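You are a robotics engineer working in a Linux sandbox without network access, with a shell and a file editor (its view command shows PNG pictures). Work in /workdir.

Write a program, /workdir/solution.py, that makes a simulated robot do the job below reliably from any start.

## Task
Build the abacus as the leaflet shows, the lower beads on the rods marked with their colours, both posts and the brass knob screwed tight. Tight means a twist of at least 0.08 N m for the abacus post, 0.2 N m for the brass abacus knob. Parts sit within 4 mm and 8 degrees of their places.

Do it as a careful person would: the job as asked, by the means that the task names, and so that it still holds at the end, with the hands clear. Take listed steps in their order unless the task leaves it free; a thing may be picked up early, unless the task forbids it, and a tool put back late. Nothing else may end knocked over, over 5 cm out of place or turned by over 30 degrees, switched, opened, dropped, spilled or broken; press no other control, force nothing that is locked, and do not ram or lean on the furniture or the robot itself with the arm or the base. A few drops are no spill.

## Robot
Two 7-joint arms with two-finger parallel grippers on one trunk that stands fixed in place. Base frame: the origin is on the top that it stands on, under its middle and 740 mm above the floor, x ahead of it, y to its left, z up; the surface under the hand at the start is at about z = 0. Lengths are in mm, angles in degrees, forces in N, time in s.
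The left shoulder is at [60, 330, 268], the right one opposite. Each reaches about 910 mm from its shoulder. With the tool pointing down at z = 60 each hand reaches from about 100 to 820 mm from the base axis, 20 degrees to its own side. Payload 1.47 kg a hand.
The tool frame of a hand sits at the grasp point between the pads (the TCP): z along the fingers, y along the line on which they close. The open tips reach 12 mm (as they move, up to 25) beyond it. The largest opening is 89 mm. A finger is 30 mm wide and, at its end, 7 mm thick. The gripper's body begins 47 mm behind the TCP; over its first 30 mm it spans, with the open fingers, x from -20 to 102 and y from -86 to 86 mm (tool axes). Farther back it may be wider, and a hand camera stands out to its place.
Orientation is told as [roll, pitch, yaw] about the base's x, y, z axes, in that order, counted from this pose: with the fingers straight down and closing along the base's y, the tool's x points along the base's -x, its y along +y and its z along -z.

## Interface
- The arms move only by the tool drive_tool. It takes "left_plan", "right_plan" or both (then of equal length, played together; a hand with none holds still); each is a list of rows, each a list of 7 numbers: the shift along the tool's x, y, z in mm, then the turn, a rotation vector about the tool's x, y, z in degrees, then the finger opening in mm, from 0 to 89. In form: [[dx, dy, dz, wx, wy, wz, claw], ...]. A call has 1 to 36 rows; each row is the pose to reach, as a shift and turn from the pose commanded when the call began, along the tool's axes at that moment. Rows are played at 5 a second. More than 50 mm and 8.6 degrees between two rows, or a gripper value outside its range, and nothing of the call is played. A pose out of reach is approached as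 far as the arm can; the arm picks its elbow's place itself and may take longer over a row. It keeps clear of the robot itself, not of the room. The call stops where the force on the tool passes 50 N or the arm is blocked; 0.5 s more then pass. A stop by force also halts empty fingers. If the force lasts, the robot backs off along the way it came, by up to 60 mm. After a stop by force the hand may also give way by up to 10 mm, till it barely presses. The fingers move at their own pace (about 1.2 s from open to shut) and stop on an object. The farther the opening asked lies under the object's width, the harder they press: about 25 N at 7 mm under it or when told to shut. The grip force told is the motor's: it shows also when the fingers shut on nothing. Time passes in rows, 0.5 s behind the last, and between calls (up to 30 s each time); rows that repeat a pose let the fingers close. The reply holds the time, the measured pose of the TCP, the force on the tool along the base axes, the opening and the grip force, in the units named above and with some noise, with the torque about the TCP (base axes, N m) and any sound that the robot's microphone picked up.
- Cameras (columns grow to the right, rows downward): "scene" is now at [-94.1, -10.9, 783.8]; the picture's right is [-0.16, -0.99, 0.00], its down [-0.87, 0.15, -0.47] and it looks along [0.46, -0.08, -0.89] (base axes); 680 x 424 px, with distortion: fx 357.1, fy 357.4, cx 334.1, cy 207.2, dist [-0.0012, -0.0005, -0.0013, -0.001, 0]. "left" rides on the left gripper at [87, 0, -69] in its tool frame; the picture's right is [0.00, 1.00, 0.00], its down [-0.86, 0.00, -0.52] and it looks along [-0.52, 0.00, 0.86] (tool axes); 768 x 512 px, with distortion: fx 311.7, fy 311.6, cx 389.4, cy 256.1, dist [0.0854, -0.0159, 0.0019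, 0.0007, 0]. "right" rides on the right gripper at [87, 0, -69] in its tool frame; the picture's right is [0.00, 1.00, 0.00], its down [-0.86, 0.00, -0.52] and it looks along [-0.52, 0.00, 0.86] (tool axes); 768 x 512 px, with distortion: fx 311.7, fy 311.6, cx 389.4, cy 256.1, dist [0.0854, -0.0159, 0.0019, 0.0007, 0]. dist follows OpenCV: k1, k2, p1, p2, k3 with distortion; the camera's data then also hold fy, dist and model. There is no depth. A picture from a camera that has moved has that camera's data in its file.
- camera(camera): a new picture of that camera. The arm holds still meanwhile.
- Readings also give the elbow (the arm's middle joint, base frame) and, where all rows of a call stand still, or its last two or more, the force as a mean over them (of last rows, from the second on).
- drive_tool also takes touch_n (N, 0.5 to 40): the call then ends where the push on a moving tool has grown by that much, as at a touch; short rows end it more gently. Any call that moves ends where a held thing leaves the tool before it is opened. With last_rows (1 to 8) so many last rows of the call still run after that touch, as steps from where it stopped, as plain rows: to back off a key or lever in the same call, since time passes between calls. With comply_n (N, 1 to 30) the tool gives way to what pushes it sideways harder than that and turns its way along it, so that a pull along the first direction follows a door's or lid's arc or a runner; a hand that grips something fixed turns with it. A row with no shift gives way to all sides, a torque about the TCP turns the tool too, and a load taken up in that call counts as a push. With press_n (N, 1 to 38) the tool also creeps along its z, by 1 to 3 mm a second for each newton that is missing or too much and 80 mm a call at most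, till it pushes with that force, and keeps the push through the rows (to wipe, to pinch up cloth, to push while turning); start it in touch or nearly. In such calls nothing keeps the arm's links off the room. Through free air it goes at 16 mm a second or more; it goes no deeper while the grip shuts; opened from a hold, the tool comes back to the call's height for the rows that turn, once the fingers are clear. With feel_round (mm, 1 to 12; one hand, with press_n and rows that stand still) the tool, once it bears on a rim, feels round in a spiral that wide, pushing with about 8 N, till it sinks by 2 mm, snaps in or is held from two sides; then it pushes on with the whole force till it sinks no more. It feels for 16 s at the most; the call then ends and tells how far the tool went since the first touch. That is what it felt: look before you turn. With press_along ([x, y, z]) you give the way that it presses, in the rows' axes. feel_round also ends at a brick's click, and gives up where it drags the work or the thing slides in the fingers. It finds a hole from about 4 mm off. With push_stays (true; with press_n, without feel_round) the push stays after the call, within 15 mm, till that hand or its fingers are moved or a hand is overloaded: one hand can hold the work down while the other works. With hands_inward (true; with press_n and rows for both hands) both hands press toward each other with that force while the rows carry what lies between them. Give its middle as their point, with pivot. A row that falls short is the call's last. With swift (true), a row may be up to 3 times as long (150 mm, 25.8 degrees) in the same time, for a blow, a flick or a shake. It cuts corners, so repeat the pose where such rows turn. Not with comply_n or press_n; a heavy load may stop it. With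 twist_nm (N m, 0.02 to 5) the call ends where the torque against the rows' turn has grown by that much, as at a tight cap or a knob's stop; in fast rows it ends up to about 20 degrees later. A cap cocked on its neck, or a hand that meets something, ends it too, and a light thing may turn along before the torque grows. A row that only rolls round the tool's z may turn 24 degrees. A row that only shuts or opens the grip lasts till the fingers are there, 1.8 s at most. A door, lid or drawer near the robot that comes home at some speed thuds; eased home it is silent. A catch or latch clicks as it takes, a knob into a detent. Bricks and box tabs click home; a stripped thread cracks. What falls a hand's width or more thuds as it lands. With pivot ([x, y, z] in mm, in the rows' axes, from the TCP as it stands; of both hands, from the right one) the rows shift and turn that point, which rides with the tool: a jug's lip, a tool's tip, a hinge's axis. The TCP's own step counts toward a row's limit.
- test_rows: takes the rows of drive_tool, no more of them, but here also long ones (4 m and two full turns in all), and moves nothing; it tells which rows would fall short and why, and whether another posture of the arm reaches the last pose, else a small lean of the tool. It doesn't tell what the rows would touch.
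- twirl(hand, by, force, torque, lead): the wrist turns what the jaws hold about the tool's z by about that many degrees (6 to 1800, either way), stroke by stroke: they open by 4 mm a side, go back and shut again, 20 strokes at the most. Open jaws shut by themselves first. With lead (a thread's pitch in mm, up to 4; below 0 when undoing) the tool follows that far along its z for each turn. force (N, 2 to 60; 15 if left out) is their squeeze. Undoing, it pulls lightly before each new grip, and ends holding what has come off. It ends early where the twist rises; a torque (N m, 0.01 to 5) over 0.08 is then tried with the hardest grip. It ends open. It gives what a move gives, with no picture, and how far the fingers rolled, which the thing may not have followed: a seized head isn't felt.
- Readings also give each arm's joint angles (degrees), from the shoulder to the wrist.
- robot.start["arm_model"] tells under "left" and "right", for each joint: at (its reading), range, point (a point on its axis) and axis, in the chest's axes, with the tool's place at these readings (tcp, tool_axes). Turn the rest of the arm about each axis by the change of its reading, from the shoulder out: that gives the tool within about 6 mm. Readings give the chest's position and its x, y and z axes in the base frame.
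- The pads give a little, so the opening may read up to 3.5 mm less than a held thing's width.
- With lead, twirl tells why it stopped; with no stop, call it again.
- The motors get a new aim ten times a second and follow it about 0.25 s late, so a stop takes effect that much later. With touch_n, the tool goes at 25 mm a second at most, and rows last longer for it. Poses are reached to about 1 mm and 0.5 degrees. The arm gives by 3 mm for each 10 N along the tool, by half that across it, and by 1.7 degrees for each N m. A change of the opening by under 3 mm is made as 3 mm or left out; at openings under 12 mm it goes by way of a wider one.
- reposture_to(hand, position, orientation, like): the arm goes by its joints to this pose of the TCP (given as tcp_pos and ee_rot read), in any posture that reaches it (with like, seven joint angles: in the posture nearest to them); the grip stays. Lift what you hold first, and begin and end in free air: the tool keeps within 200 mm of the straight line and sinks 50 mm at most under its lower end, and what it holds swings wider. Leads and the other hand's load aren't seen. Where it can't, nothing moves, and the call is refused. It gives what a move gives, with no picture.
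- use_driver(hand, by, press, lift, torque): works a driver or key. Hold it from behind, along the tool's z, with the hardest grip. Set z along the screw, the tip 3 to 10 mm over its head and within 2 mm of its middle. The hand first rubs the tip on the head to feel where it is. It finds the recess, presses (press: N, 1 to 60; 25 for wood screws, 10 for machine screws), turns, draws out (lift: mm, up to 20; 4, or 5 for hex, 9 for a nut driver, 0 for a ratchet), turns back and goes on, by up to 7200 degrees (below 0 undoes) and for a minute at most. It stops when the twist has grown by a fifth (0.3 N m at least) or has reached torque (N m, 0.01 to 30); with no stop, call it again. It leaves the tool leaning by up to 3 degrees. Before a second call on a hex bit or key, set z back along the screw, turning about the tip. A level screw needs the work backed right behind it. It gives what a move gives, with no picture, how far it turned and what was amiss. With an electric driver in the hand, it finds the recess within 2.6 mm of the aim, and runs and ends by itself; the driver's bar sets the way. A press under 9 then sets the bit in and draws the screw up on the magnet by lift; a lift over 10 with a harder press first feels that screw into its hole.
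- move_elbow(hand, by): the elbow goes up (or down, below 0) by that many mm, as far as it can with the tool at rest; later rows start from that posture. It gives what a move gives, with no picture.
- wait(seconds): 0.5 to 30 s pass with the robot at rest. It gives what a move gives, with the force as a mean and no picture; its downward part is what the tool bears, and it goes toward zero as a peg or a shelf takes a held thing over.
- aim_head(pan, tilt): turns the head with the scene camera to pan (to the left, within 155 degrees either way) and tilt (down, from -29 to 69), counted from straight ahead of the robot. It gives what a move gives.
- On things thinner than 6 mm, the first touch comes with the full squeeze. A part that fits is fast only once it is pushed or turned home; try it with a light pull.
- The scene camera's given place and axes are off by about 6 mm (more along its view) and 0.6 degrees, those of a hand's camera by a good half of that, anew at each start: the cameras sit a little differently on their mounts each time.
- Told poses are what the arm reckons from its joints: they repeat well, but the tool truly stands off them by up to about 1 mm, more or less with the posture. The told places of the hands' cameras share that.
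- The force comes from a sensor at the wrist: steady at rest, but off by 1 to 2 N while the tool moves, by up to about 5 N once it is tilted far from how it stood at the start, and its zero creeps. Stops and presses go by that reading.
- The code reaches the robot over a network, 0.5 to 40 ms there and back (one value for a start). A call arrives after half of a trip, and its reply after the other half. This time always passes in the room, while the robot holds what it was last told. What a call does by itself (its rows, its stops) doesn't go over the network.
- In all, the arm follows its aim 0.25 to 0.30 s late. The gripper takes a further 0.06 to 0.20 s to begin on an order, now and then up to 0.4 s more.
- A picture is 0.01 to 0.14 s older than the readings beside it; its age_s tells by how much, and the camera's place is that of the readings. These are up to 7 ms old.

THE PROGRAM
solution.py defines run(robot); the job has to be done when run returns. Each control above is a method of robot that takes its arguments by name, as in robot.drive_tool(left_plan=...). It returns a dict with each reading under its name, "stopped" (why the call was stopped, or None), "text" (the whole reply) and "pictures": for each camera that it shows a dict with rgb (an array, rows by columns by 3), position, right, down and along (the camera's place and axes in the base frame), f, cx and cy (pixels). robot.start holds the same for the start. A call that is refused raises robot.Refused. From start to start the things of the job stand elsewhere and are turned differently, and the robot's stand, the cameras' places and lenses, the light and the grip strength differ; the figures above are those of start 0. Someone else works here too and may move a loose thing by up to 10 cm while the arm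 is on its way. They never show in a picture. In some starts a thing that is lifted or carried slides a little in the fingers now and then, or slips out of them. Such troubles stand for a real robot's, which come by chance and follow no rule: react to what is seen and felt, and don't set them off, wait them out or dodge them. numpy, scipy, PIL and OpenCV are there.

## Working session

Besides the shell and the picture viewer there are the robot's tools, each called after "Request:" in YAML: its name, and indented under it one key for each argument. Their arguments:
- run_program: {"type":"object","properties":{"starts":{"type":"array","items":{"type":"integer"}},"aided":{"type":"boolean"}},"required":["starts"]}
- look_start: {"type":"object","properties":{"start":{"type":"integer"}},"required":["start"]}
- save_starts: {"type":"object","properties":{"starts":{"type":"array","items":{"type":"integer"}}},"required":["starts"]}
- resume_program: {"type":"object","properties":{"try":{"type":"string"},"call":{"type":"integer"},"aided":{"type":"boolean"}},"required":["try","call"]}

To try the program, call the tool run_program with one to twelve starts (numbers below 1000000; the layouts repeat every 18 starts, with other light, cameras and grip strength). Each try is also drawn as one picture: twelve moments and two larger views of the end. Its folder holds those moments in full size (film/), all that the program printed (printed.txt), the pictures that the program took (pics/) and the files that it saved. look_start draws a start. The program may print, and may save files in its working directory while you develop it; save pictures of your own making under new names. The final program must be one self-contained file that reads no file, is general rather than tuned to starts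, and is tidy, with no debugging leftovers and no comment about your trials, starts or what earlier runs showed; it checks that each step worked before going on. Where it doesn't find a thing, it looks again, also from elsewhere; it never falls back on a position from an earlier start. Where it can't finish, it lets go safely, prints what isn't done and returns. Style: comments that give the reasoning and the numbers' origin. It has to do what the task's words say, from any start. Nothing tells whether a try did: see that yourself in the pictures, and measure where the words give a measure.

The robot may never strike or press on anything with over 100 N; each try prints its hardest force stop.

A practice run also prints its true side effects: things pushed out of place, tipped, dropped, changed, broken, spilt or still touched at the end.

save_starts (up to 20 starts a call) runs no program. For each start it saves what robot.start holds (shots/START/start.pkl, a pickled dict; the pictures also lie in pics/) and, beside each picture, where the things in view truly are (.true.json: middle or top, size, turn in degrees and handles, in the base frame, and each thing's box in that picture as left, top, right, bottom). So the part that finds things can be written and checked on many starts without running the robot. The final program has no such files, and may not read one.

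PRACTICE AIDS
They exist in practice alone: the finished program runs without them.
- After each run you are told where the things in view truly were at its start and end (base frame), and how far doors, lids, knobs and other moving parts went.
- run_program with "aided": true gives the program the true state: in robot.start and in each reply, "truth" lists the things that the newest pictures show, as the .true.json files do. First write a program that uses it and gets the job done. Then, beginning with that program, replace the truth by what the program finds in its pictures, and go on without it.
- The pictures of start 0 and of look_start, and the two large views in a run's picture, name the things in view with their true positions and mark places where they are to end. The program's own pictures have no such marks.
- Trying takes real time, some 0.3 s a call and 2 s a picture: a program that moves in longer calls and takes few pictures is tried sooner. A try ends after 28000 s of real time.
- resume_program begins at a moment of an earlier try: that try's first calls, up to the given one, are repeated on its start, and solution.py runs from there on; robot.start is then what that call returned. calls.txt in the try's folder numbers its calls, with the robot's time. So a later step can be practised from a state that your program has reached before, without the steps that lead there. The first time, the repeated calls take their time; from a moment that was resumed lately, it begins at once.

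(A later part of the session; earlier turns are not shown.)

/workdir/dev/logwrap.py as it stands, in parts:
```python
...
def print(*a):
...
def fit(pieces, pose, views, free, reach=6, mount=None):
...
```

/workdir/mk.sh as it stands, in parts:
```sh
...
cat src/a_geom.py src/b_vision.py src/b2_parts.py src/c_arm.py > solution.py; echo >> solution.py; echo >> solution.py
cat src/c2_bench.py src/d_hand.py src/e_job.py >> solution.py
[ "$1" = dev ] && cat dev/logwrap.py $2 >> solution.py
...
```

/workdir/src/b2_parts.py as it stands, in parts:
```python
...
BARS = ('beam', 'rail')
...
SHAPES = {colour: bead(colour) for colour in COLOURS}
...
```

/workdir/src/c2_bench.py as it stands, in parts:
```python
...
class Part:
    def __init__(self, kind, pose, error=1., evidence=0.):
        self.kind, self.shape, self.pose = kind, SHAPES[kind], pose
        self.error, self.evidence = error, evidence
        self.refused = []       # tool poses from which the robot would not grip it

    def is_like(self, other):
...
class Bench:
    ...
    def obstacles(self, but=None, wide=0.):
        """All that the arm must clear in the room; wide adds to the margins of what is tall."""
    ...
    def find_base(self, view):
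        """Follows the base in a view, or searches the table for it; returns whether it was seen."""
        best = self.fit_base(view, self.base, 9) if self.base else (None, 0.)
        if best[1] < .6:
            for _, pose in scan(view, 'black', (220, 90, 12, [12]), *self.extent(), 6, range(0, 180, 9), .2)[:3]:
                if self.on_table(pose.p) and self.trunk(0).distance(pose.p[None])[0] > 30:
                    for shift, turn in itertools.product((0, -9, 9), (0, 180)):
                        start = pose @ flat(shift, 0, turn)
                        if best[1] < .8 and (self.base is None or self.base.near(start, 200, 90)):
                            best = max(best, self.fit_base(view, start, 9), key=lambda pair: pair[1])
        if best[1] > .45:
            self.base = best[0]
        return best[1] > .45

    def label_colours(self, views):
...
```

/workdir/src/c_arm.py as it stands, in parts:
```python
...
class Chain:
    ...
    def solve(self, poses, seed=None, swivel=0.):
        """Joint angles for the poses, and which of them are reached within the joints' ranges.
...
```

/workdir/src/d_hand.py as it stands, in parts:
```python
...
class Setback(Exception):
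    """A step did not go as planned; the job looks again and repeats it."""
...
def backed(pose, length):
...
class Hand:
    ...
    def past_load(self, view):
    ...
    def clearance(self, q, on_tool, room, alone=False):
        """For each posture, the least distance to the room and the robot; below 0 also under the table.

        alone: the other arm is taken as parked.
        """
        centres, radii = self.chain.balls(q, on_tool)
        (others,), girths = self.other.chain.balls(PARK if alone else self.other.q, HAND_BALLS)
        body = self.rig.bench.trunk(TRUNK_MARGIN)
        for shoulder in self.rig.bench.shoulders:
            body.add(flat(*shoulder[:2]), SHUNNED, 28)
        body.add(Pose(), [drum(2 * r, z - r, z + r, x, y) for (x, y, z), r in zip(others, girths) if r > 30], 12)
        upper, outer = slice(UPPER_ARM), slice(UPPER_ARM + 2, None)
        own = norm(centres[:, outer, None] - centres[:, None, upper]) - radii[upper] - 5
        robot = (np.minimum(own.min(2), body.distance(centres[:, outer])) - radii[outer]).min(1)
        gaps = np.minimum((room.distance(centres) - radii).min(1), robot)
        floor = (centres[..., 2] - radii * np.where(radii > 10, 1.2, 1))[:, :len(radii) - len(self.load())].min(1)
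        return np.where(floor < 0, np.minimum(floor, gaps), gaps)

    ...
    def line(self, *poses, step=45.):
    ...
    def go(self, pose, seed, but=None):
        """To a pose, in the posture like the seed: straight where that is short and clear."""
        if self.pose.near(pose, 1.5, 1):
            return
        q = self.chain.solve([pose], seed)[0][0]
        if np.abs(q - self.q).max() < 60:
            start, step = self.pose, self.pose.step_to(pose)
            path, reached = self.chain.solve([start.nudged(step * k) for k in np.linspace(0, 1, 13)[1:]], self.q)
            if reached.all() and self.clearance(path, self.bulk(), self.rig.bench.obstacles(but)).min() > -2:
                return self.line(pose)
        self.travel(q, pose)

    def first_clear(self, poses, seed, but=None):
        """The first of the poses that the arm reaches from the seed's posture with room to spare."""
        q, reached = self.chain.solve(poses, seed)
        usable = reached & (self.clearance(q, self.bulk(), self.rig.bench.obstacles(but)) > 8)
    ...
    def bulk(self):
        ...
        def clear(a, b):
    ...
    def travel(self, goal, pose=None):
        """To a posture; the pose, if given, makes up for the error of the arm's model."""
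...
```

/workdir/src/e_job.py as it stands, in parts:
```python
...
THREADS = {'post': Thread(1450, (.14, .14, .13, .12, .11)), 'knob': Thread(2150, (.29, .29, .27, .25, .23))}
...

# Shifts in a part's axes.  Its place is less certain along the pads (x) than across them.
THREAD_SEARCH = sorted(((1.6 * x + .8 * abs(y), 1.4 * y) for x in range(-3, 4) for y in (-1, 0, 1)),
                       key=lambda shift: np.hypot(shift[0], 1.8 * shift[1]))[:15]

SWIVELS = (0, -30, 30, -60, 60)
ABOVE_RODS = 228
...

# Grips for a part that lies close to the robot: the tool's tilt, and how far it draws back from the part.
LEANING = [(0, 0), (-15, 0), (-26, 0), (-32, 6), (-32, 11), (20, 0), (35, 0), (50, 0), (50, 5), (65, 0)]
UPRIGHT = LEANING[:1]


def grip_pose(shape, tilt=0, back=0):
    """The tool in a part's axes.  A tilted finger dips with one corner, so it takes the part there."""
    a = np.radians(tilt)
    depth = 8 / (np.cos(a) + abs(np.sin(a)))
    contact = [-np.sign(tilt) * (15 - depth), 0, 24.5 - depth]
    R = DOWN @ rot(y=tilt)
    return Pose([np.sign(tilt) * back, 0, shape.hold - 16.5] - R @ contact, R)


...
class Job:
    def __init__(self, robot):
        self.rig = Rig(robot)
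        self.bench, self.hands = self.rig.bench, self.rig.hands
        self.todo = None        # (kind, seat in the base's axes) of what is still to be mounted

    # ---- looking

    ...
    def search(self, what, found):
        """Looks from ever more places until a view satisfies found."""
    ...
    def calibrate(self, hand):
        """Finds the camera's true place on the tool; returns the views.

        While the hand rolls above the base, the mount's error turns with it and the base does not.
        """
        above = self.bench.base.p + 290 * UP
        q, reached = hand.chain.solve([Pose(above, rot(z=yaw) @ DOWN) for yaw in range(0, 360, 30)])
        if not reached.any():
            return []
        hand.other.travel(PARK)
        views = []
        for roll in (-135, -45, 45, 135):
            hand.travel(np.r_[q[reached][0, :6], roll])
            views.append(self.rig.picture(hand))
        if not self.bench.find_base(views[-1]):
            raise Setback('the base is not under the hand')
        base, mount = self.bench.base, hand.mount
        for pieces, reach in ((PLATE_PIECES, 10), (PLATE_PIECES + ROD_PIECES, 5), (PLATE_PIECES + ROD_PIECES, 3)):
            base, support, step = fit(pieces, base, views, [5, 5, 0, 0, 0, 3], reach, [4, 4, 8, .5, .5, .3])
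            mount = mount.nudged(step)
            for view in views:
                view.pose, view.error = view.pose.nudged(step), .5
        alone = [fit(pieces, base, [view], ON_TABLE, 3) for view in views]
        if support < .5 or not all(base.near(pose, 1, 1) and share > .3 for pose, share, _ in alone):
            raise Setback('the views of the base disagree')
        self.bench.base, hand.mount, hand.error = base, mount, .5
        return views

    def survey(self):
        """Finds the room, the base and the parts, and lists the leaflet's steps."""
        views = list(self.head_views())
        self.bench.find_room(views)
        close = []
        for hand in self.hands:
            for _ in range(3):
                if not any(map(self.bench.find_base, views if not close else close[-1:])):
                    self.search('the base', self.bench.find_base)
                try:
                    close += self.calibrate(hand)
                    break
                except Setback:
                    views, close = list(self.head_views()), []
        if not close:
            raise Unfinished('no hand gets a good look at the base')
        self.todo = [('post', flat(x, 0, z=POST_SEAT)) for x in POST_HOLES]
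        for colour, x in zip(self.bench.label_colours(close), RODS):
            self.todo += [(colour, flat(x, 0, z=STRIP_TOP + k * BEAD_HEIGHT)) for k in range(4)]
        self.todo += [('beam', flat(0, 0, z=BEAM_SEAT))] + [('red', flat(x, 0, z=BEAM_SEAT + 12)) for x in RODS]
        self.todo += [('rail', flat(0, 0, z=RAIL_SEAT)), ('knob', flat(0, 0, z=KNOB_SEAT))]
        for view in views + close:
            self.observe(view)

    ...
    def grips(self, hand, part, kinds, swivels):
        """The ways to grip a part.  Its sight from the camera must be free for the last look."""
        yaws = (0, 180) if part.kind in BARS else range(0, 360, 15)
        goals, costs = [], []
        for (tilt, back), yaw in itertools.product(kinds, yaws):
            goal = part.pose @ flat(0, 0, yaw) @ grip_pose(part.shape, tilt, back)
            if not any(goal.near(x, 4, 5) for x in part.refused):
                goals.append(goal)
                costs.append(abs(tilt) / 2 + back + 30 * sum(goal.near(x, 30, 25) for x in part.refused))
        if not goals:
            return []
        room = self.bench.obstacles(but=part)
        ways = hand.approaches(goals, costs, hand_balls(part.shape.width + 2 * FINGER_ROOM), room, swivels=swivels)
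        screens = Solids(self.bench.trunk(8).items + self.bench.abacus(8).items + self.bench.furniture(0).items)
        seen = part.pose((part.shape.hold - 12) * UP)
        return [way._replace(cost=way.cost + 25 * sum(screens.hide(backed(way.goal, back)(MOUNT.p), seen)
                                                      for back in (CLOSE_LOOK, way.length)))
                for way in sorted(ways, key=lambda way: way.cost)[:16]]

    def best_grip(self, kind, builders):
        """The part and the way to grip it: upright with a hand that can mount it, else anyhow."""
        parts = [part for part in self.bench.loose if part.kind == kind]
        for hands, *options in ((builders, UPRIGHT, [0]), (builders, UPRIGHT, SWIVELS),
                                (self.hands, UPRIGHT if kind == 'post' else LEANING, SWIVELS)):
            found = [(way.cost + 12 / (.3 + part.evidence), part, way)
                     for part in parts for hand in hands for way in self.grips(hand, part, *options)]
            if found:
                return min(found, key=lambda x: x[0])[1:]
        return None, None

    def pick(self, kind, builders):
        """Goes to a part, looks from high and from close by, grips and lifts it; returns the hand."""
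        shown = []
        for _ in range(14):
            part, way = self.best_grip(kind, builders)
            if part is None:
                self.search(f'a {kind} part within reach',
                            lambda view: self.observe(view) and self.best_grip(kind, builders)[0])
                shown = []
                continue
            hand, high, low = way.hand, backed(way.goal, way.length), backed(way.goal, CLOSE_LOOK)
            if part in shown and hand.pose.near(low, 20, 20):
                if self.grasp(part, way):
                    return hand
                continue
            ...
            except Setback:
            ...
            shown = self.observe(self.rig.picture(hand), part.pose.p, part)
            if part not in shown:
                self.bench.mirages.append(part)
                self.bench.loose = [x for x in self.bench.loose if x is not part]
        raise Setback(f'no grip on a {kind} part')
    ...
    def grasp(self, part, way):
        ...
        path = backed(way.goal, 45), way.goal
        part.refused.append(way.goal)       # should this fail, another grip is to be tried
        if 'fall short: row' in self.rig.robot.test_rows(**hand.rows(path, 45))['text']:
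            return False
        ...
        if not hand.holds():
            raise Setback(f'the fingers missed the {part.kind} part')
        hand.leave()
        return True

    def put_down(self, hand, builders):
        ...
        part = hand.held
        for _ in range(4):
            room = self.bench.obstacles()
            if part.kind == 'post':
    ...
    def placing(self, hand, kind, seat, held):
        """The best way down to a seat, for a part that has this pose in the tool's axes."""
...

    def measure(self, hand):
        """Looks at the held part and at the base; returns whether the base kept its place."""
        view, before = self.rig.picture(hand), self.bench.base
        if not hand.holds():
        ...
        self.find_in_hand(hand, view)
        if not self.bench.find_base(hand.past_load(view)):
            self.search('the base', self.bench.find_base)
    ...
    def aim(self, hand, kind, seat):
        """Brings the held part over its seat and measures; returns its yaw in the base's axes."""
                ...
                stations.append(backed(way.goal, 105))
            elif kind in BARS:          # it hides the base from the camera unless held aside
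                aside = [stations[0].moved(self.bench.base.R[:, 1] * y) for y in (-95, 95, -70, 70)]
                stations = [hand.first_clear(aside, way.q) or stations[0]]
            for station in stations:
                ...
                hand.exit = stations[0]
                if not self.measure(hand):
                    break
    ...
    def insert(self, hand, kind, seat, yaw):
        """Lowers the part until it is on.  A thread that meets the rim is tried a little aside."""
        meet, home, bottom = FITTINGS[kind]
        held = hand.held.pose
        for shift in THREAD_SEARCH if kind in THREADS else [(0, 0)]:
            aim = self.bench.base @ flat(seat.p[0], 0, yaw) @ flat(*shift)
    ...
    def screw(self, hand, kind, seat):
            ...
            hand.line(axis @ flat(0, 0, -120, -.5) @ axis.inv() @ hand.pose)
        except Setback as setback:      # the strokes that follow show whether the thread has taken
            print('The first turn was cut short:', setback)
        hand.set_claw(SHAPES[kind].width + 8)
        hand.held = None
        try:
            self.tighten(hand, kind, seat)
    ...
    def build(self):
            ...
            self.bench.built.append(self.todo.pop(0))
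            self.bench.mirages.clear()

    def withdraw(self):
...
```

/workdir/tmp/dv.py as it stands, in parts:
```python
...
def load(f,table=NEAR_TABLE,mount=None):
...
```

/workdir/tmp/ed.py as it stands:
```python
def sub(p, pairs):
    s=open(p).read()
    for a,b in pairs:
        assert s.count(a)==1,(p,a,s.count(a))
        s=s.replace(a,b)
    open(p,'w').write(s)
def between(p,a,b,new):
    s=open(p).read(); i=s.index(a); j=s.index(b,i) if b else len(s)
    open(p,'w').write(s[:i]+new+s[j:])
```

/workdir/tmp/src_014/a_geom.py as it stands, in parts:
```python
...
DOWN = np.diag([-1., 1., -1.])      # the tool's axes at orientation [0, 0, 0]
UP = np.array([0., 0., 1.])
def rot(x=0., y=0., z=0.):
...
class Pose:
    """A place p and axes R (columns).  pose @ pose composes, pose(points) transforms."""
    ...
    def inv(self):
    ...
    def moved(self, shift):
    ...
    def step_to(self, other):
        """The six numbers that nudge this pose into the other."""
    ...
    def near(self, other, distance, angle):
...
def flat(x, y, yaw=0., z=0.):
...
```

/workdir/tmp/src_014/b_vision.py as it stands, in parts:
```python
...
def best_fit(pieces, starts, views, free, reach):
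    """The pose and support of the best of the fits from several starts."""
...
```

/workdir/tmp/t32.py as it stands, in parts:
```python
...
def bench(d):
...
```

```bash
cd /workdir; python3 tmp/t20.py 019/4:100 019/5:110 019/0:105 019/2:116
```

```text
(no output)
```

View /workdir/tmp/o.png

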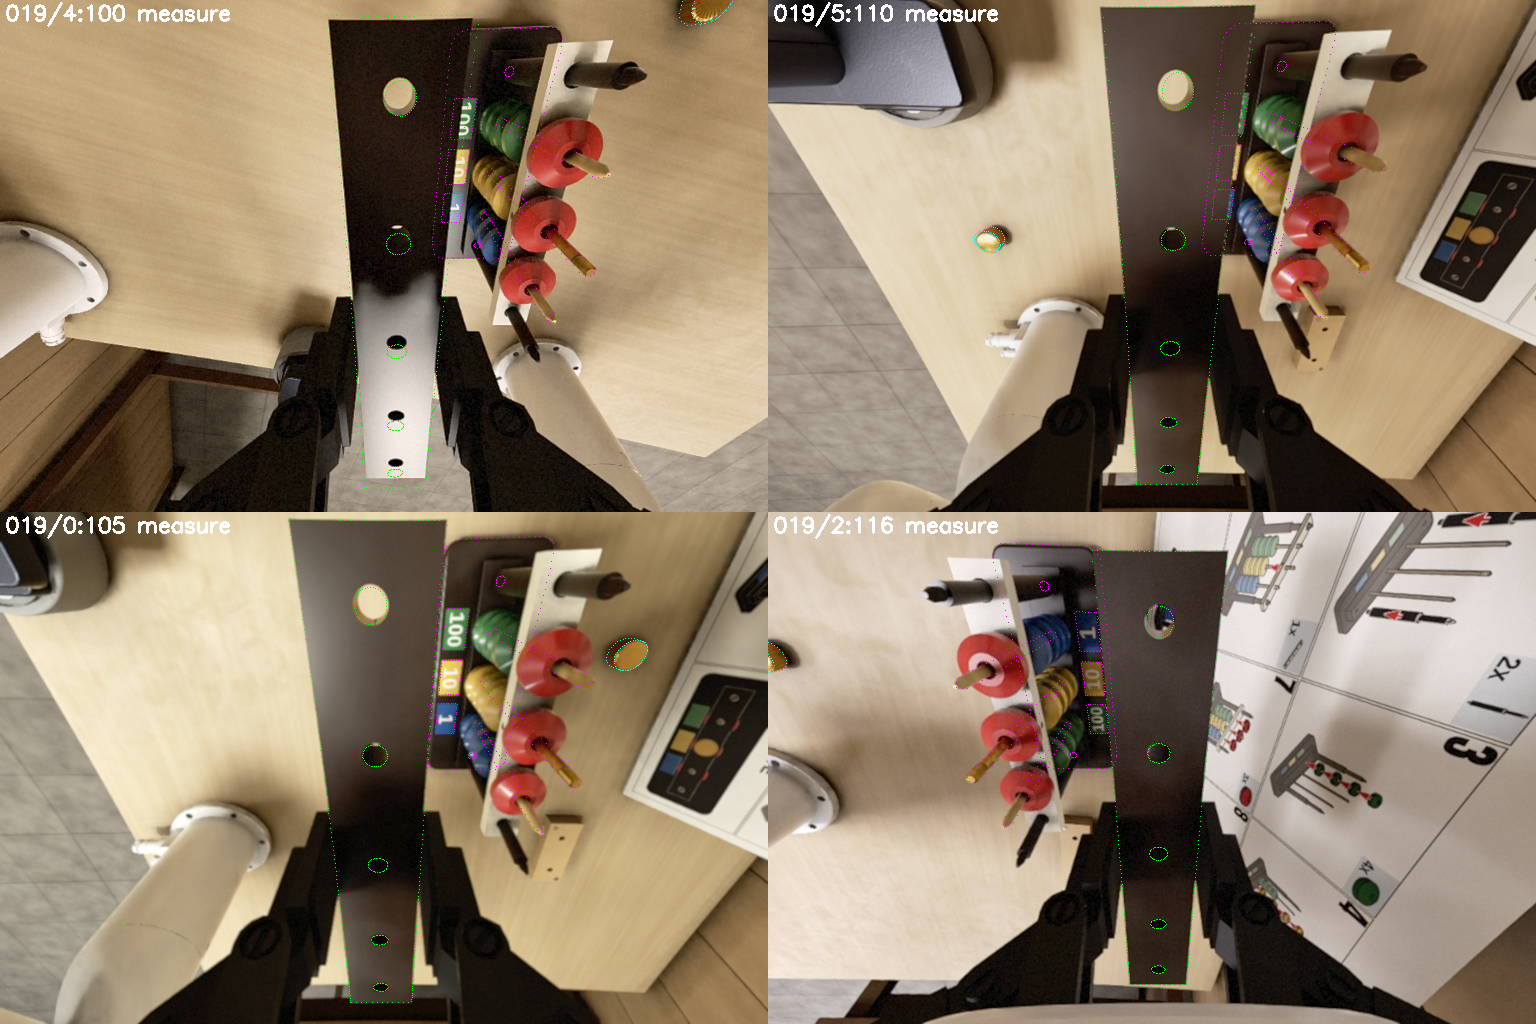

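```bash
cd /workdir; cat > tmp/t50.py <<'E'
exec(open('tmp/dv.py').read())
import re
# in-hand fits of all bars
for f in sorted(glob.glob('runs/019_*/p*.pkl')+glob.glob('runs/014_*/p*.pkl')):
    d=pickle.load(open(f,'rb'))
    if not d['held'] or d['held'][0] not in BARS or d['by']!='measure': continue
    v=load(f); sh=SHAPES[d['held'][0]]; h=Pose(*d['held'][1]); free=[3,1,3,0,1,0]
    pose,s=sh.fit(v.tool@h,[v],free,14)
    slips=[Pose([x,0,z]) for x,z in itertools.product(np.linspace(-7.5,7.5,7),repeat=2)]+[Pose(R=rot(y=a)) for a in (-8,-4,4,8)]
    sl,s2=best_fit(sh.lines,[v.tool@x@h for x in slips],[v],free,5)
    g=lambda p:np.round(Pose(R=DOWN).step_to(v.tool.inv()@p)[[0,1,2,3,4,5]],1)
    print(f[5:],d['held'][0],g(pose),f'{s:.2f}',f"{fit(sh.lines,pose,[v],np.zeros(6),2)[1]:.2f}",'|',g(sl),f'{s2:.2f}')
E
python3 tmp/t50.py
```

```text
014_start1/p079.pkl beam [ -0.3  -0.  -25.6  -0.   -0.2   0. ] 0.95 0.95 | [ -0.4  -0.  -25.6  -0.   -0.2   0. ] 0.95
014_start1/p100.pkl rail [ -0.5   0.1 -26.1  -0.   -0.1  -0. ] 0.88 0.87 | [ -0.6   0.1 -26.1   0.    0.    0. ] 0.87
014_start10/p084.pkl beam [ -0.1  -0.  -26.5  -0.    0.2   0. ] 0.96 0.96 | [ -0.1  -0.  -26.5  -0.    0.2   0. ] 0.96
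014_start10/p100.pkl rail [  0.6   0.  -26.6  -0.   -0.3  -0. ] 0.85 0.85 | [ -0.1  -0.  -26.4  -0.   -0.4   0. ] 0.86
014_start11/p078.pkl beam [ -0.   -0.  -26.6  -0.   -0.   -0. ] 0.97 0.97 | [ -0.1  -0.  -26.6  -0.   -0.   -0. ] 0.98
014_start11/p094.pkl rail [  0.7   0.2 -27.3   0.    0.    0. ] 0.84 0.84 | [  0.7   0.2 -27.3   0.    0.    0. ] 0.84
014_start3/p091.pkl beam [  0.6   0.1 -26.5  -0.   -0.3   0. ] 0.85 0.85 | [  0.6   0.1 -26.5   0.   -0.3   0. ] 0.86
014_start3/p092.pkl beam [  0.5   0.1 -26.6   0.    1.   -0. ] 0.84 0.85 | [  0.6   0.1 -26.6   0.    1.   -0. ] 0.85
014_start3/p113.pkl rail [  0.2  -0.  -26.8  -0.   -0.1  -0. ] 0.82 0.82 | [  0.3   0.  -26.8  -0.   -0.1  -0. ] 0.83
014_start6/p083.pkl beam [  0.5   0.1 -25.4   0.   -0.5  -0. ] 0.93 0.93 | [  0.5   0.1 -25.4   0.   -0.5   0. ] 0.93
014_start6/p102.pkl rail [ -0.2   0.4 -26.4   0.   -0.4   0. ] 0.61 0.59 | [  2.   -0.1 -28.9  -0.   -1.5  -0. ] 0.59
014_start6/p103.pkl rail [ -0.3   0.4 -26.4   0.   -0.3   0. ] 0.59 0.59 | [ -0.3   0.4 -26.4   0.   -0.3  -0. ] 0.58
019_start0/p079.pkl beam [  0.   -0.1 -25.8  -0.    0.1   0. ] 0.95 0.94 | [  0.   -0.1 -25.8  -0.    0.1   0. ] 0.95
019_start0/p105.pkl rail [  0.1  -0.1 -26.3  -0.    0.1   0. ] 0.80 0.80 | [  0.1  -0.1 -26.3  -0.    0.1   0. ] 0.80
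019_start0/p106.pkl rail [  0.1  -0.2 -26.5   0.   -0.1   0. ] 0.78 0.78 | [  0.1  -0.2 -26.5  -0.   -0.1   0. ] 0.78
019_start13/p093.pkl beam [ -0.3   0.1 -26.8   0.   -0.1   0. ] 0.95 0.95 | [ -0.3   0.  -26.8   0.   -0.1   0. ] 0.96
019_start13/p111.pkl rail [ -1.    0.2 -25.1  -0.    0.    0. ] 0.81 0.81 | [ -1.    0.2 -25.    0.    0.1   0. ] 0.82
019_start14/p079.pkl beam [ -0.3   0.1 -26.1  -0.    0.1   0. ] 0.90 0.90 | [ -0.7   0.1 -25.8  -0.    0.2   0. ] 0.94
019_start14/p098.pkl rail [  0.5   0.6 -26.9  -0.    0.2   0. ] 0.55 0.54 | [  0.9   0.7 -25.2   0.   -1.8   0. ] 0.59
019_start15/p080.pkl beam [  0.6   0.  -27.   -0.    0.1   0. ] 0.89 0.89 | [  0.6   0.  -27.   -0.    0.1   0. ] 0.89
019_start15/p100.pkl rail [ -0.3  -0.1 -26.6   0.   -0.    0. ] 0.81 0.81 | [ -0.3  -0.1 -26.6   0.   -0.1   0. ] 0.81
019_start17/p077.pkl beam [ -0.2  -0.  -27.   -0.    0.1   0. ] 0.95 0.95 | [ -0.2  -0.  -27.   -0.    0.1   0. ] 0.95
019_start17/p078.pkl beam [ -0.2  -0.  -27.   -0.    0.1   0. ] 0.95 0.95 | [ -0.2  -0.  -27.   -0.    0.1   0. ] 0.95
019_start17/p106.pkl rail [  0.9  -0.  -26.7   0.    0.2  -0. ] 0.78 0.78 | [  0.9  -0.  -26.8   0.    0.1  -0. ] 0.79
019_start17/p107.pkl rail [  0.9   0.  -26.6   0.    0.2  -0. ] 0.78 0.78 | [  0.9   0.  -26.6   0.    0.2  -0. ] 0.79
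019_start2/p093.pkl beam [ -0.2  -0.1 -26.6   0.   -0.1   0. ] 0.88 0.88 | [ -0.2  -0.1 -26.6   0.   -0.1   0. ] 0.88
019_start2/p116.pkl rail [  0.7   0.  -26.3  -0.    0.    0. ] 0.82 0.83 | [  0.7   0.  -26.3  -0.    0.    0. ] 0.82
019_start2/p117.pkl rail [  0.7   0.  -26.3   0.    0.    0. ] 0.79 0.79 | [  0.7   0.  -26.3   0.    0.    0. ] 0.80
019_start4/p084.pkl beam [  0.3   0.2 -26.4  -0.   -0.1  -0. ] 0.92 0.91 | [  0.3   0.2 -26.4   0.   -0.1  -0. ] 0.93
019_start4/p100.pkl rail [  0.5   0.  -30.8   0.   -0.2   0. ] 0.82 0.83 | [  0.5   0.1 -30.8   0.   -0.2   0. ] 0.83
019_start4/p102.pkl rail [  0.4   0.1 -30.7   0.   -0.2   0. ] 0.80 0.80 | [  0.5   0.  -30.5  -0.    0.    0. ] 0.82
019_start4/p104.pkl rail [  0.4   0.1 -30.6   0.   -0.1   0. ] 0.80 0.80 | [  0.4   0.  -30.4  -0.    0.2   0. ] 0.82
019_start4/p106.pkl rail [  0.4   0.1 -35.1   0.   -0.1   0. ] 0.82 0.83 | [  0.4   0.1 -35.1   0.   -0.1   0. ] 0.83
019_start4/p107.pkl rail [  0.4   0.1 -35.    0.   -0.1   0. ] 0.84 0.84 | [  0.5   0.  -34.9  -0.    0.1   0. ] 0.84
019_start5/p094.pkl beam [ -0.    0.3 -26.1   0.   -0.1   0. ] 0.91 0.90 | [ -0.2   0.4 -26.    0.   -0.1   0. ] 0.92
019_start5/p110.pkl rail [  0.3  -0.2 -26.3  -0.    0.1   0. ] 0.76 0.77 | [  0.3  -0.3 -26.4  -0.    0.    0. ] 0.78
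019_start5/p112.pkl rail [  0.1  -0.2 -27.8  -0.    0.3   0. ] 0.72 0.72 | [  0.1  -0.2 -27.8  -0.    0.3   0. ] 0.72
019_start5/p114.pkl rail [  0.1  -0.2 -27.9   0.    0.3   0. ] 0.73 0.72 | [  0.1  -0.2 -27.9   0.    0.3   0. ] 0.73
019_start5/p116.pkl rail [ -0.1  -0.1 -30.7  -0.    0.6   0. ] 0.73 0.73 | [ -0.1  -0.2 -31.    0.    0.5   0. ] 0.77
019_start5/p118.pkl rail [ -0.1  -0.2 -33.4  -0.    0.4   0. ] 0.79 0.79 | [ -0.1  -0.1 -33.5  -0.    0.4   0. ] 0.78
019_start5/p120.pkl rail [ -0.1  -0.1 -33.5  -0.    0.4   0. ] 0.77 0.77 | [ -0.   -0.2 -33.5  -0.    0.4   0. ] 0.78
019_start5/p122.pkl rail [ -0.1  -0.1 -33.5  -0.    0.4   0. ] 0.76 0.76 | [ -0.   -0.2 -33.5  -0.    0.4   0. ] 0.77
019_start5/p123.pkl rail [ -0.1  -0.2 -33.5  -0.    0.3   0. ] 0.79 0.79 | [ -0.1  -0.2 -33.6  -0.    0.3   0. ] 0.80
019_start9/p084.pkl beam [  0.3   0.1 -26.8  -0.   -0.    0. ] 0.85 0.85 | [  0.3   0.1 -26.8  -0.    0.    0. ] 0.85
019_start9/p101.pkl rail [ -0.4   0.  -26.4   0.   -0.1   0. ] 0.81 0.81 | [ -0.4   0.  -26.4  -0.   -0.1   0. ] 0.81
```

```bash
cd /workdir; for f in runs/019_*/log.txt runs/014_*/log.txt; do n=$(grep -n "has left\|leaves\|left the" $f | head -1 | cut -d: -f1); [ -n "$n" ] && { echo "== $f done=$(head -n $n $f | grep -c DONE)"; sed -n "$((n-3)),$((n+1))p" $f | cut -c1-220 | sed 's/q\[[^]]*\] //'; }; done; ls runs/019_start2 | grep -v pkl
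```

```text
== runs/019_start14/log.txt done=11
  626.2   drive_* r [166.2, -24.9, 26.6] [-0.3, -0.2, 30.2] g50.4 F[-0.1, 0.0, -0.2]    
  627.6   drive_  r [166.2, -25.1, 26.6] [-0.3, -0.2, 29.8] g35.2 F[0.3, -0.1, 0.2]    
  629.5   drive_  r [164.4, -24.7, 266.2] [-0.2, -0.2, 29.9] g35.2 F[-0.2, -0.1, -0.4]    
  630.6   drive_  r [230.1, -71.5, 266.4] [0.3, 0.1, 4.4] g0.0 F[0.2, -0.1, -0.4] {'heard': 'thud'} STOP stopped in row 4 (right hand): the held thing left the tool; the commanded pose is 
  630.6 PRINT Trying again: stopped in row 4 (right hand): the held thing left the tool; the commanded pose is now the measured one
== runs/019_start2/log.txt done=1
  212.6   test_rows every row is in reach
  216.0   drive_* r [420.3, -419.9, 167.9] [0.1, 0.0, 45.2] g24.4 F[0.1, -0.3, 0.4]    
  217.3   drive_  r [420.4, -419.9, 167.8] [0.1, 0.0, 45.2] g9.6 F[0.0, -0.3, 0.4]    
  218.7   drive_  r [419.7, -419.8, 311.5] [-0.2, -0.2, 45.2] g0.0 F[0.4, -0.3, 0.6]  STOP stopped in row 5 (right hand): the held thing left the tool; the commanded pose is now the measur
  218.7 PRINT Trying again: stopped in row 5 (right hand): the held thing left the tool; the commanded pose is now the measured one
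== runs/019_start5/log.txt done=8
  580.7   test_rows every row is in reach
  585.6   drive_* l [159.4, -199.3, 28.9] [-0.1, -14.9, 150.2] g50.3 F[0.5, 0.0, -0.3]    
  587.0   drive_  l [159.6, -199.0, 29.8] [0.3, -14.8, 150.1] g34.9 F[-0.1, -0.1, 1.9]    
  589.0   drive_  l [204.8, -224.3, 219.2] [0.2, -15.1, 149.7] g0.0 F[0.2, 0.1, -0.7] {'heard': 'thud'} STOP stopped in row 7 (left hand): the held thing left the tool; the commanded pose is n
  589.0 PRINT Trying again: stopped in row 7 (left hand): the held thing left the tool; the commanded pose is now the measured one
== runs/014_start1/log.txt done=7
  497.7   test_rows every row is in reach
  501.3   drive_* l [264.7, -251.4, 27.0] [0.0, -0.4, 105.1] g49.7 F[-0.3, -0.6, 0.1]   
  502.6   drive_  l [264.8, -251.4, 27.1] [0.0, -0.3, 105.1] g35.6 F[-0.2, -0.4, 0.2]   
  504.2   drive_  l [264.9, -251.6, 170.0] [-0.1, -0.2, 105.1] g0.0 F[0.0, -0.5, 0.1]  STOP stopped in row 5 (left hand): the held thing left the tool; the commanded pose is now the measured 
  504.2 PRINT Trying again: stopped in row 5 (left hand): the held thing left the tool; the commanded pose is now the measured one
calls.txt
film
film.png
log.txt
pics
printed.txt
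solution.py
```

```bash
cd /workdir; cp -r src tmp/src_019; cat > tmp/e1.py <<'E'
exec(open('tmp/ed.py').read())
sub('src/c2_bench.py',[
("        self.refused = []       # tool poses from which the robot would not grip it\n",""),
("""        if best[1] > .45:
            self.base = best[0]
        return best[1] > .45
""","""        # A coarse view that only confirms the base leaves its finer measurement alone.
        if best[1] > .45 and not (self.base and view.error > 1 and self.base.near(best[0], view.error + 3, 4)):
            self.base = best[0]
        return best[1] > .45
"""),
])
sub('src/d_hand.py',[
("if r > 30], 12)","if r > 30], 25)"),
("""            if reached.all() and self.clearance(path, self.bulk(), self.rig.bench.obstacles(but)).min() > -2:
                return self.line(pose)
        self.travel(q, pose)
""","""            if reached.all() and self.clearance(path, self.bulk(), self.rig.bench.obstacles(but)).min() > -2:
                self.line(pose)
                if not self.pose.near(pose, 8, 5):      # the robot keeps clear of itself without a word
                    raise Setback(f'the {self.side} arm stays short of its aim')
                return
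        self.travel(q, pose)
"""),
])
sub('src/e_job.py',[
("""# Shifts in a part's axes.  Its place is less certain along the pads (x) than across them.
THREAD_SEARCH = sorted(((1.6 * x + .8 * abs(y), 1.4 * y) for x in range(-3, 4) for y in (-1, 0, 1)),
                       key=lambda shift: np.hypot(shift[0], 1.8 * shift[1]))[:15]
""","""# Shifts (x, y, yaw) to try in a part's axes.  Its place is less certain along the pads (x) than across them.
THREAD_SEARCH = sorted(((1.6 * x + .8 * abs(y), 1.4 * y) for x in range(-3, 4) for y in (-1, 0, 1)),
                       key=lambda shift: np.hypot(shift[0], 1.8 * shift[1]))[:15]
# A bar's holes leave half a millimetre, less than the arm's play: a mere repeat often does it.
BAR_SEARCH = [(0, 0), (0, 0), (.8, 0), (-.8, 0), (0, .8), (0, -.8), (0, 0, .5), (0, 0, -.5)]
SEARCHES = {'post': THREAD_SEARCH, 'knob': THREAD_SEARCH, 'beam': BAR_SEARCH, 'rail': BAR_SEARCH}
"""),
("""

# Grips for a part that lies close to the robot: the tool's tilt, and how far it draws back from the part.
LEANING = [(0, 0), (-15, 0), (-26, 0), (-32, 6), (-32, 11), (20, 0), (35, 0), (50, 0), (50, 5), (65, 0)]
UPRIGHT = LEANING[:1]


def grip_pose(shape, tilt=0, back=0):""","""
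# Grips as the tool's tilt and its shift along the pads.  All but the upright one are for parts that
# lie close to something tall; they only serve to bring the part to a better place.
UPRIGHT = [(0, 0)]
LEANING = UPRIGHT + [(-15, 0), (-26, 0), (-32, -6), (-32, -11), (20, 0), (35, 0), (50, 0), (50, 5), (65, 0)]
OFF_CENTRE = list(itertools.product((0, -26, 35, 50), (0, -40, 40, -75, 75)))
AWKWARD = {'post': UPRIGHT, 'beam': OFF_CENTRE, 'rail': OFF_CENTRE}


def grip_pose(shape, tilt=0, shift=0):"""),
("Pose([np.sign(tilt) * back, 0,","Pose([shift, 0,"),
("""        self.todo = None        # (kind, seat in the base's axes) of what is still to be mounted
""","""        self.todo = None        # (kind, seat in the base's axes) of what is still to be mounted
        self.refused = []       # grips on the present part that came to nothing
"""),
("""        While the hand rolls above the base, the mount's error turns with it and the base does not.
        \"\"\"
        above = self.bench.base.p + 290 * UP
        q, reached = hand.chain.solve([Pose(above, rot(z=yaw) @ DOWN) for yaw in range(0, 360, 30)])
        if not reached.any():
            return []
""","""        While the hand points at the base and rolls, the mount's error turns with it and the base
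        does not.  A hand that does not reach over the base leans towards it.
        \"\"\"
        way = self.bench.base.p - hand.chain.shoulder
        facing = rot(z=np.degrees(np.arctan2(way[1], way[0])))
        q, reached = hand.chain.solve([backed(Pose(self.bench.base.p, facing @ rot(y=-lean) @ DOWN), distance)
                                       for lean, distance in ((0, 290), (15, 290), (30, 300), (45, 340), (50, 450))])
        if not reached.any():
            return []
"""),
("""        for (tilt, back), yaw in itertools.product(kinds, yaws):
            goal = part.pose @ flat(0, 0, yaw) @ grip_pose(part.shape, tilt, back)
            if not any(goal.near(x, 4, 5) for x in part.refused):
                goals.append(goal)
                costs.append(abs(tilt) / 2 + back + 30 * sum(goal.near(x, 30, 25) for x in part.refused))
""","""        for (tilt, shift), yaw in itertools.product(kinds, yaws):
            goal = part.pose @ flat(0, 0, yaw) @ grip_pose(part.shape, tilt, shift)
            if not any(goal.near(x, 4, 5) for x in self.refused):
                goals.append(goal)
                costs.append(abs(tilt) / 2 + abs(shift) * 36 / part.shape.stencil[0]
                             + 30 * sum(goal.near(x, 30, 25) for x in self.refused))
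"""),
("(self.hands, UPRIGHT if kind == 'post' else LEANING, SWIVELS)):","(self.hands, AWKWARD.get(kind, LEANING), SWIVELS)):"),
("""            if part is None:
                self.search(""","""            if part is None:        # what was given up on gets another chance
                self.refused, self.bench.mirages = self.refused[-2:], []
                self.search("""),
("""            except Setback:
                part.refused.append(way.goal)
                raise
""","""            except Setback as setback:
                print('Trying another grip:', setback)
                self.refused.append(way.goal)
                continue
"""),
("""            if part not in shown:
                self.bench.mirages""","""            if part not in shown:
                self.refused.append(way.goal)
                self.bench.mirages"""),
("""        part.refused.append(way.goal)       # should this fail, another grip is to be tried
""","""        self.refused.append(way.goal)       # should this fail, another grip is to be tried
"""),
("""            raise Setback(f'the fingers missed the {part.kind} part')
""","""            raise Setback(f'the fingers missed the {part.kind} part')
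        self.refused.pop()
"""),
("""    def measure(self, hand):
        \"\"\"Looks at the held part and at the base; returns whether the base kept its place.\"\"\"
""","""    def measure(self, hand, confirmed):
        \"\"\"Looks at the held part and at the base; returns whether the base kept its place.

        confirmed: other views have just found the base, so this one need not.
        \"\"\"
"""),
("if not self.bench.find_base(hand.past_load(view)):","if not (self.bench.find_base(hand.past_load(view)) or confirmed):"),
("""        for _ in range(4):
            way = self.placing(hand, kind, seat, hand.held.pose)""","""        for attempt in range(4):
            way = self.placing(hand, kind, seat, hand.held.pose)"""),
("""                aside = [stations[0].moved(self.bench.base.R[:, 1] * y) for y in (-95, 95, -70, 70)]
""","""                across = self.bench.base.R[:, 1] * (-1) ** attempt
                aside = [stations[0].moved(across * y) for y in (-130, 130, -100, 100, -70, 70)]
"""),
("if not self.measure(hand):","if not self.measure(hand, confirmed=attempt > 1):"),
("""A thread that meets the rim is tried a little aside.""","""What meets a rim is tried a little aside."""),
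("for shift in THREAD_SEARCH if kind in THREADS else [(0, 0)]:","""if kind in BARS:        # it comes from aside, level over the rods
            hand.line(self.bench.base @ flat(seat.p[0], 0, yaw, ABOVE_RODS + 4) @ held.inv())
        for shift in SEARCHES.get(kind, [(0, 0)]):"""),
("""            if kind in BARS:
                hand.line(aim.moved((ABOVE_RODS + 4) * UP) @ held.inv())
""",""),
("""            self.bench.mirages.clear()
""","""            self.refused, self.bench.mirages = [], []
"""),
])
E
python3 tmp/e1.py; cat tmp/t11.py; python3 - <<'E'
import pickle
L=pickle.load(open('/workdir/tmp/layouts.pk','rb'))
print(type(L), len(L)); 
k=list(L)[0] if isinstance(L,dict) else 0
print(L[k] if len(str(L[k]))<1500 else str(L[k])[:1500])
E
```

```text
exec(open('/workdir/tmp/fake.py').read())
LY=pickle.load(open('tmp/layouts.pk','rb'))
for k in map(int,sys.argv[1:]):
    job=Job(Fake(k)); B=job.bench; B.table=flat(400,0),np.array([600.,900]); L=LY[k]
    B.base=[flat(x,y,yaw) for n,x,y,yaw in L if 'base' in n][0]
    B.loose=[Part(n,flat(x,y,yaw),1.,2.) for n,x,y,yaw in L if n in COLOURS+BARS+('knob',)]
    for h in CH: setq(job,h,PARK)
    out=[''.join(h.side[0] for h in job.hands if job.placing(h,kind,flat(x,0),grip_pose(SHAPES[kind]).inv())) for kind,x in (('post',-81),('post',81),('green',-44),('blue',44),('beam',0),('knob',0))]
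    print(k,out); bu=[h for h in job.hands if h.side[0] in out[2]]
    O=COLOURS[:3]+('beam','red','rail','knob'); ALL=list(B.loose)
    for p in ALL:
        B.loose=[x for x in ALL if O.index(x.kind)>O.index(p.kind)]
        if any(job.grips(h,p,UPRIGHT,[0]) for h in bu): continue
        t0=time.time(); W=[w for h in job.hands for w in job.grips(h,p,LEANING,SWIVELS)]; w=cheapest(W)
        print('    ',p.kind,p.pose.p[:2].round(),len(W),None if w is None else (w.hand.side,round(w.cost),int(w.length),round(np.degrees(np.arcsin(w.goal.R[2,0]))),round(norm((w.goal.p-p.pose.p)[:2])),w.q.round().astype(int).tolist()),round(time.time()-t0,1))
<class 'dict'> 18
[('base', 398.0, -176.0, 6.0), ('green', 396.0, 116.0, -138.0), ('green', 159.0, -151.0, 68.0), ('green', 117.0, -533.0, 75.0), ('green', 346.0, -42.0, -144.0), ('yellow', 371.0, -323.0, -36.0), ('yellow', 292.0, -304.0, 25.0), ('yellow', 234.0, -240.0, 155.0), ('yellow', 194.0, -5.0, 64.0), ('blue', 484.0, -23.0, 124.0), ('blue', 223.0, -319.0, 127.0), ('blue', 232.0, -169.0, 60.0), ('blue', 353.0, 17.0, 175.0), ('red', 334.0, -423.0, -160.0), ('red', 121.0, 44.0, -162.0), ('red', 320.0, 220.0, -168.0), ('beam', 495, 141, 0), ('knob', 247, -495, 0), ('rail', 450, -576, 0), ('post', 469, -411, 0), ('post', 469, -471, 0)]
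```

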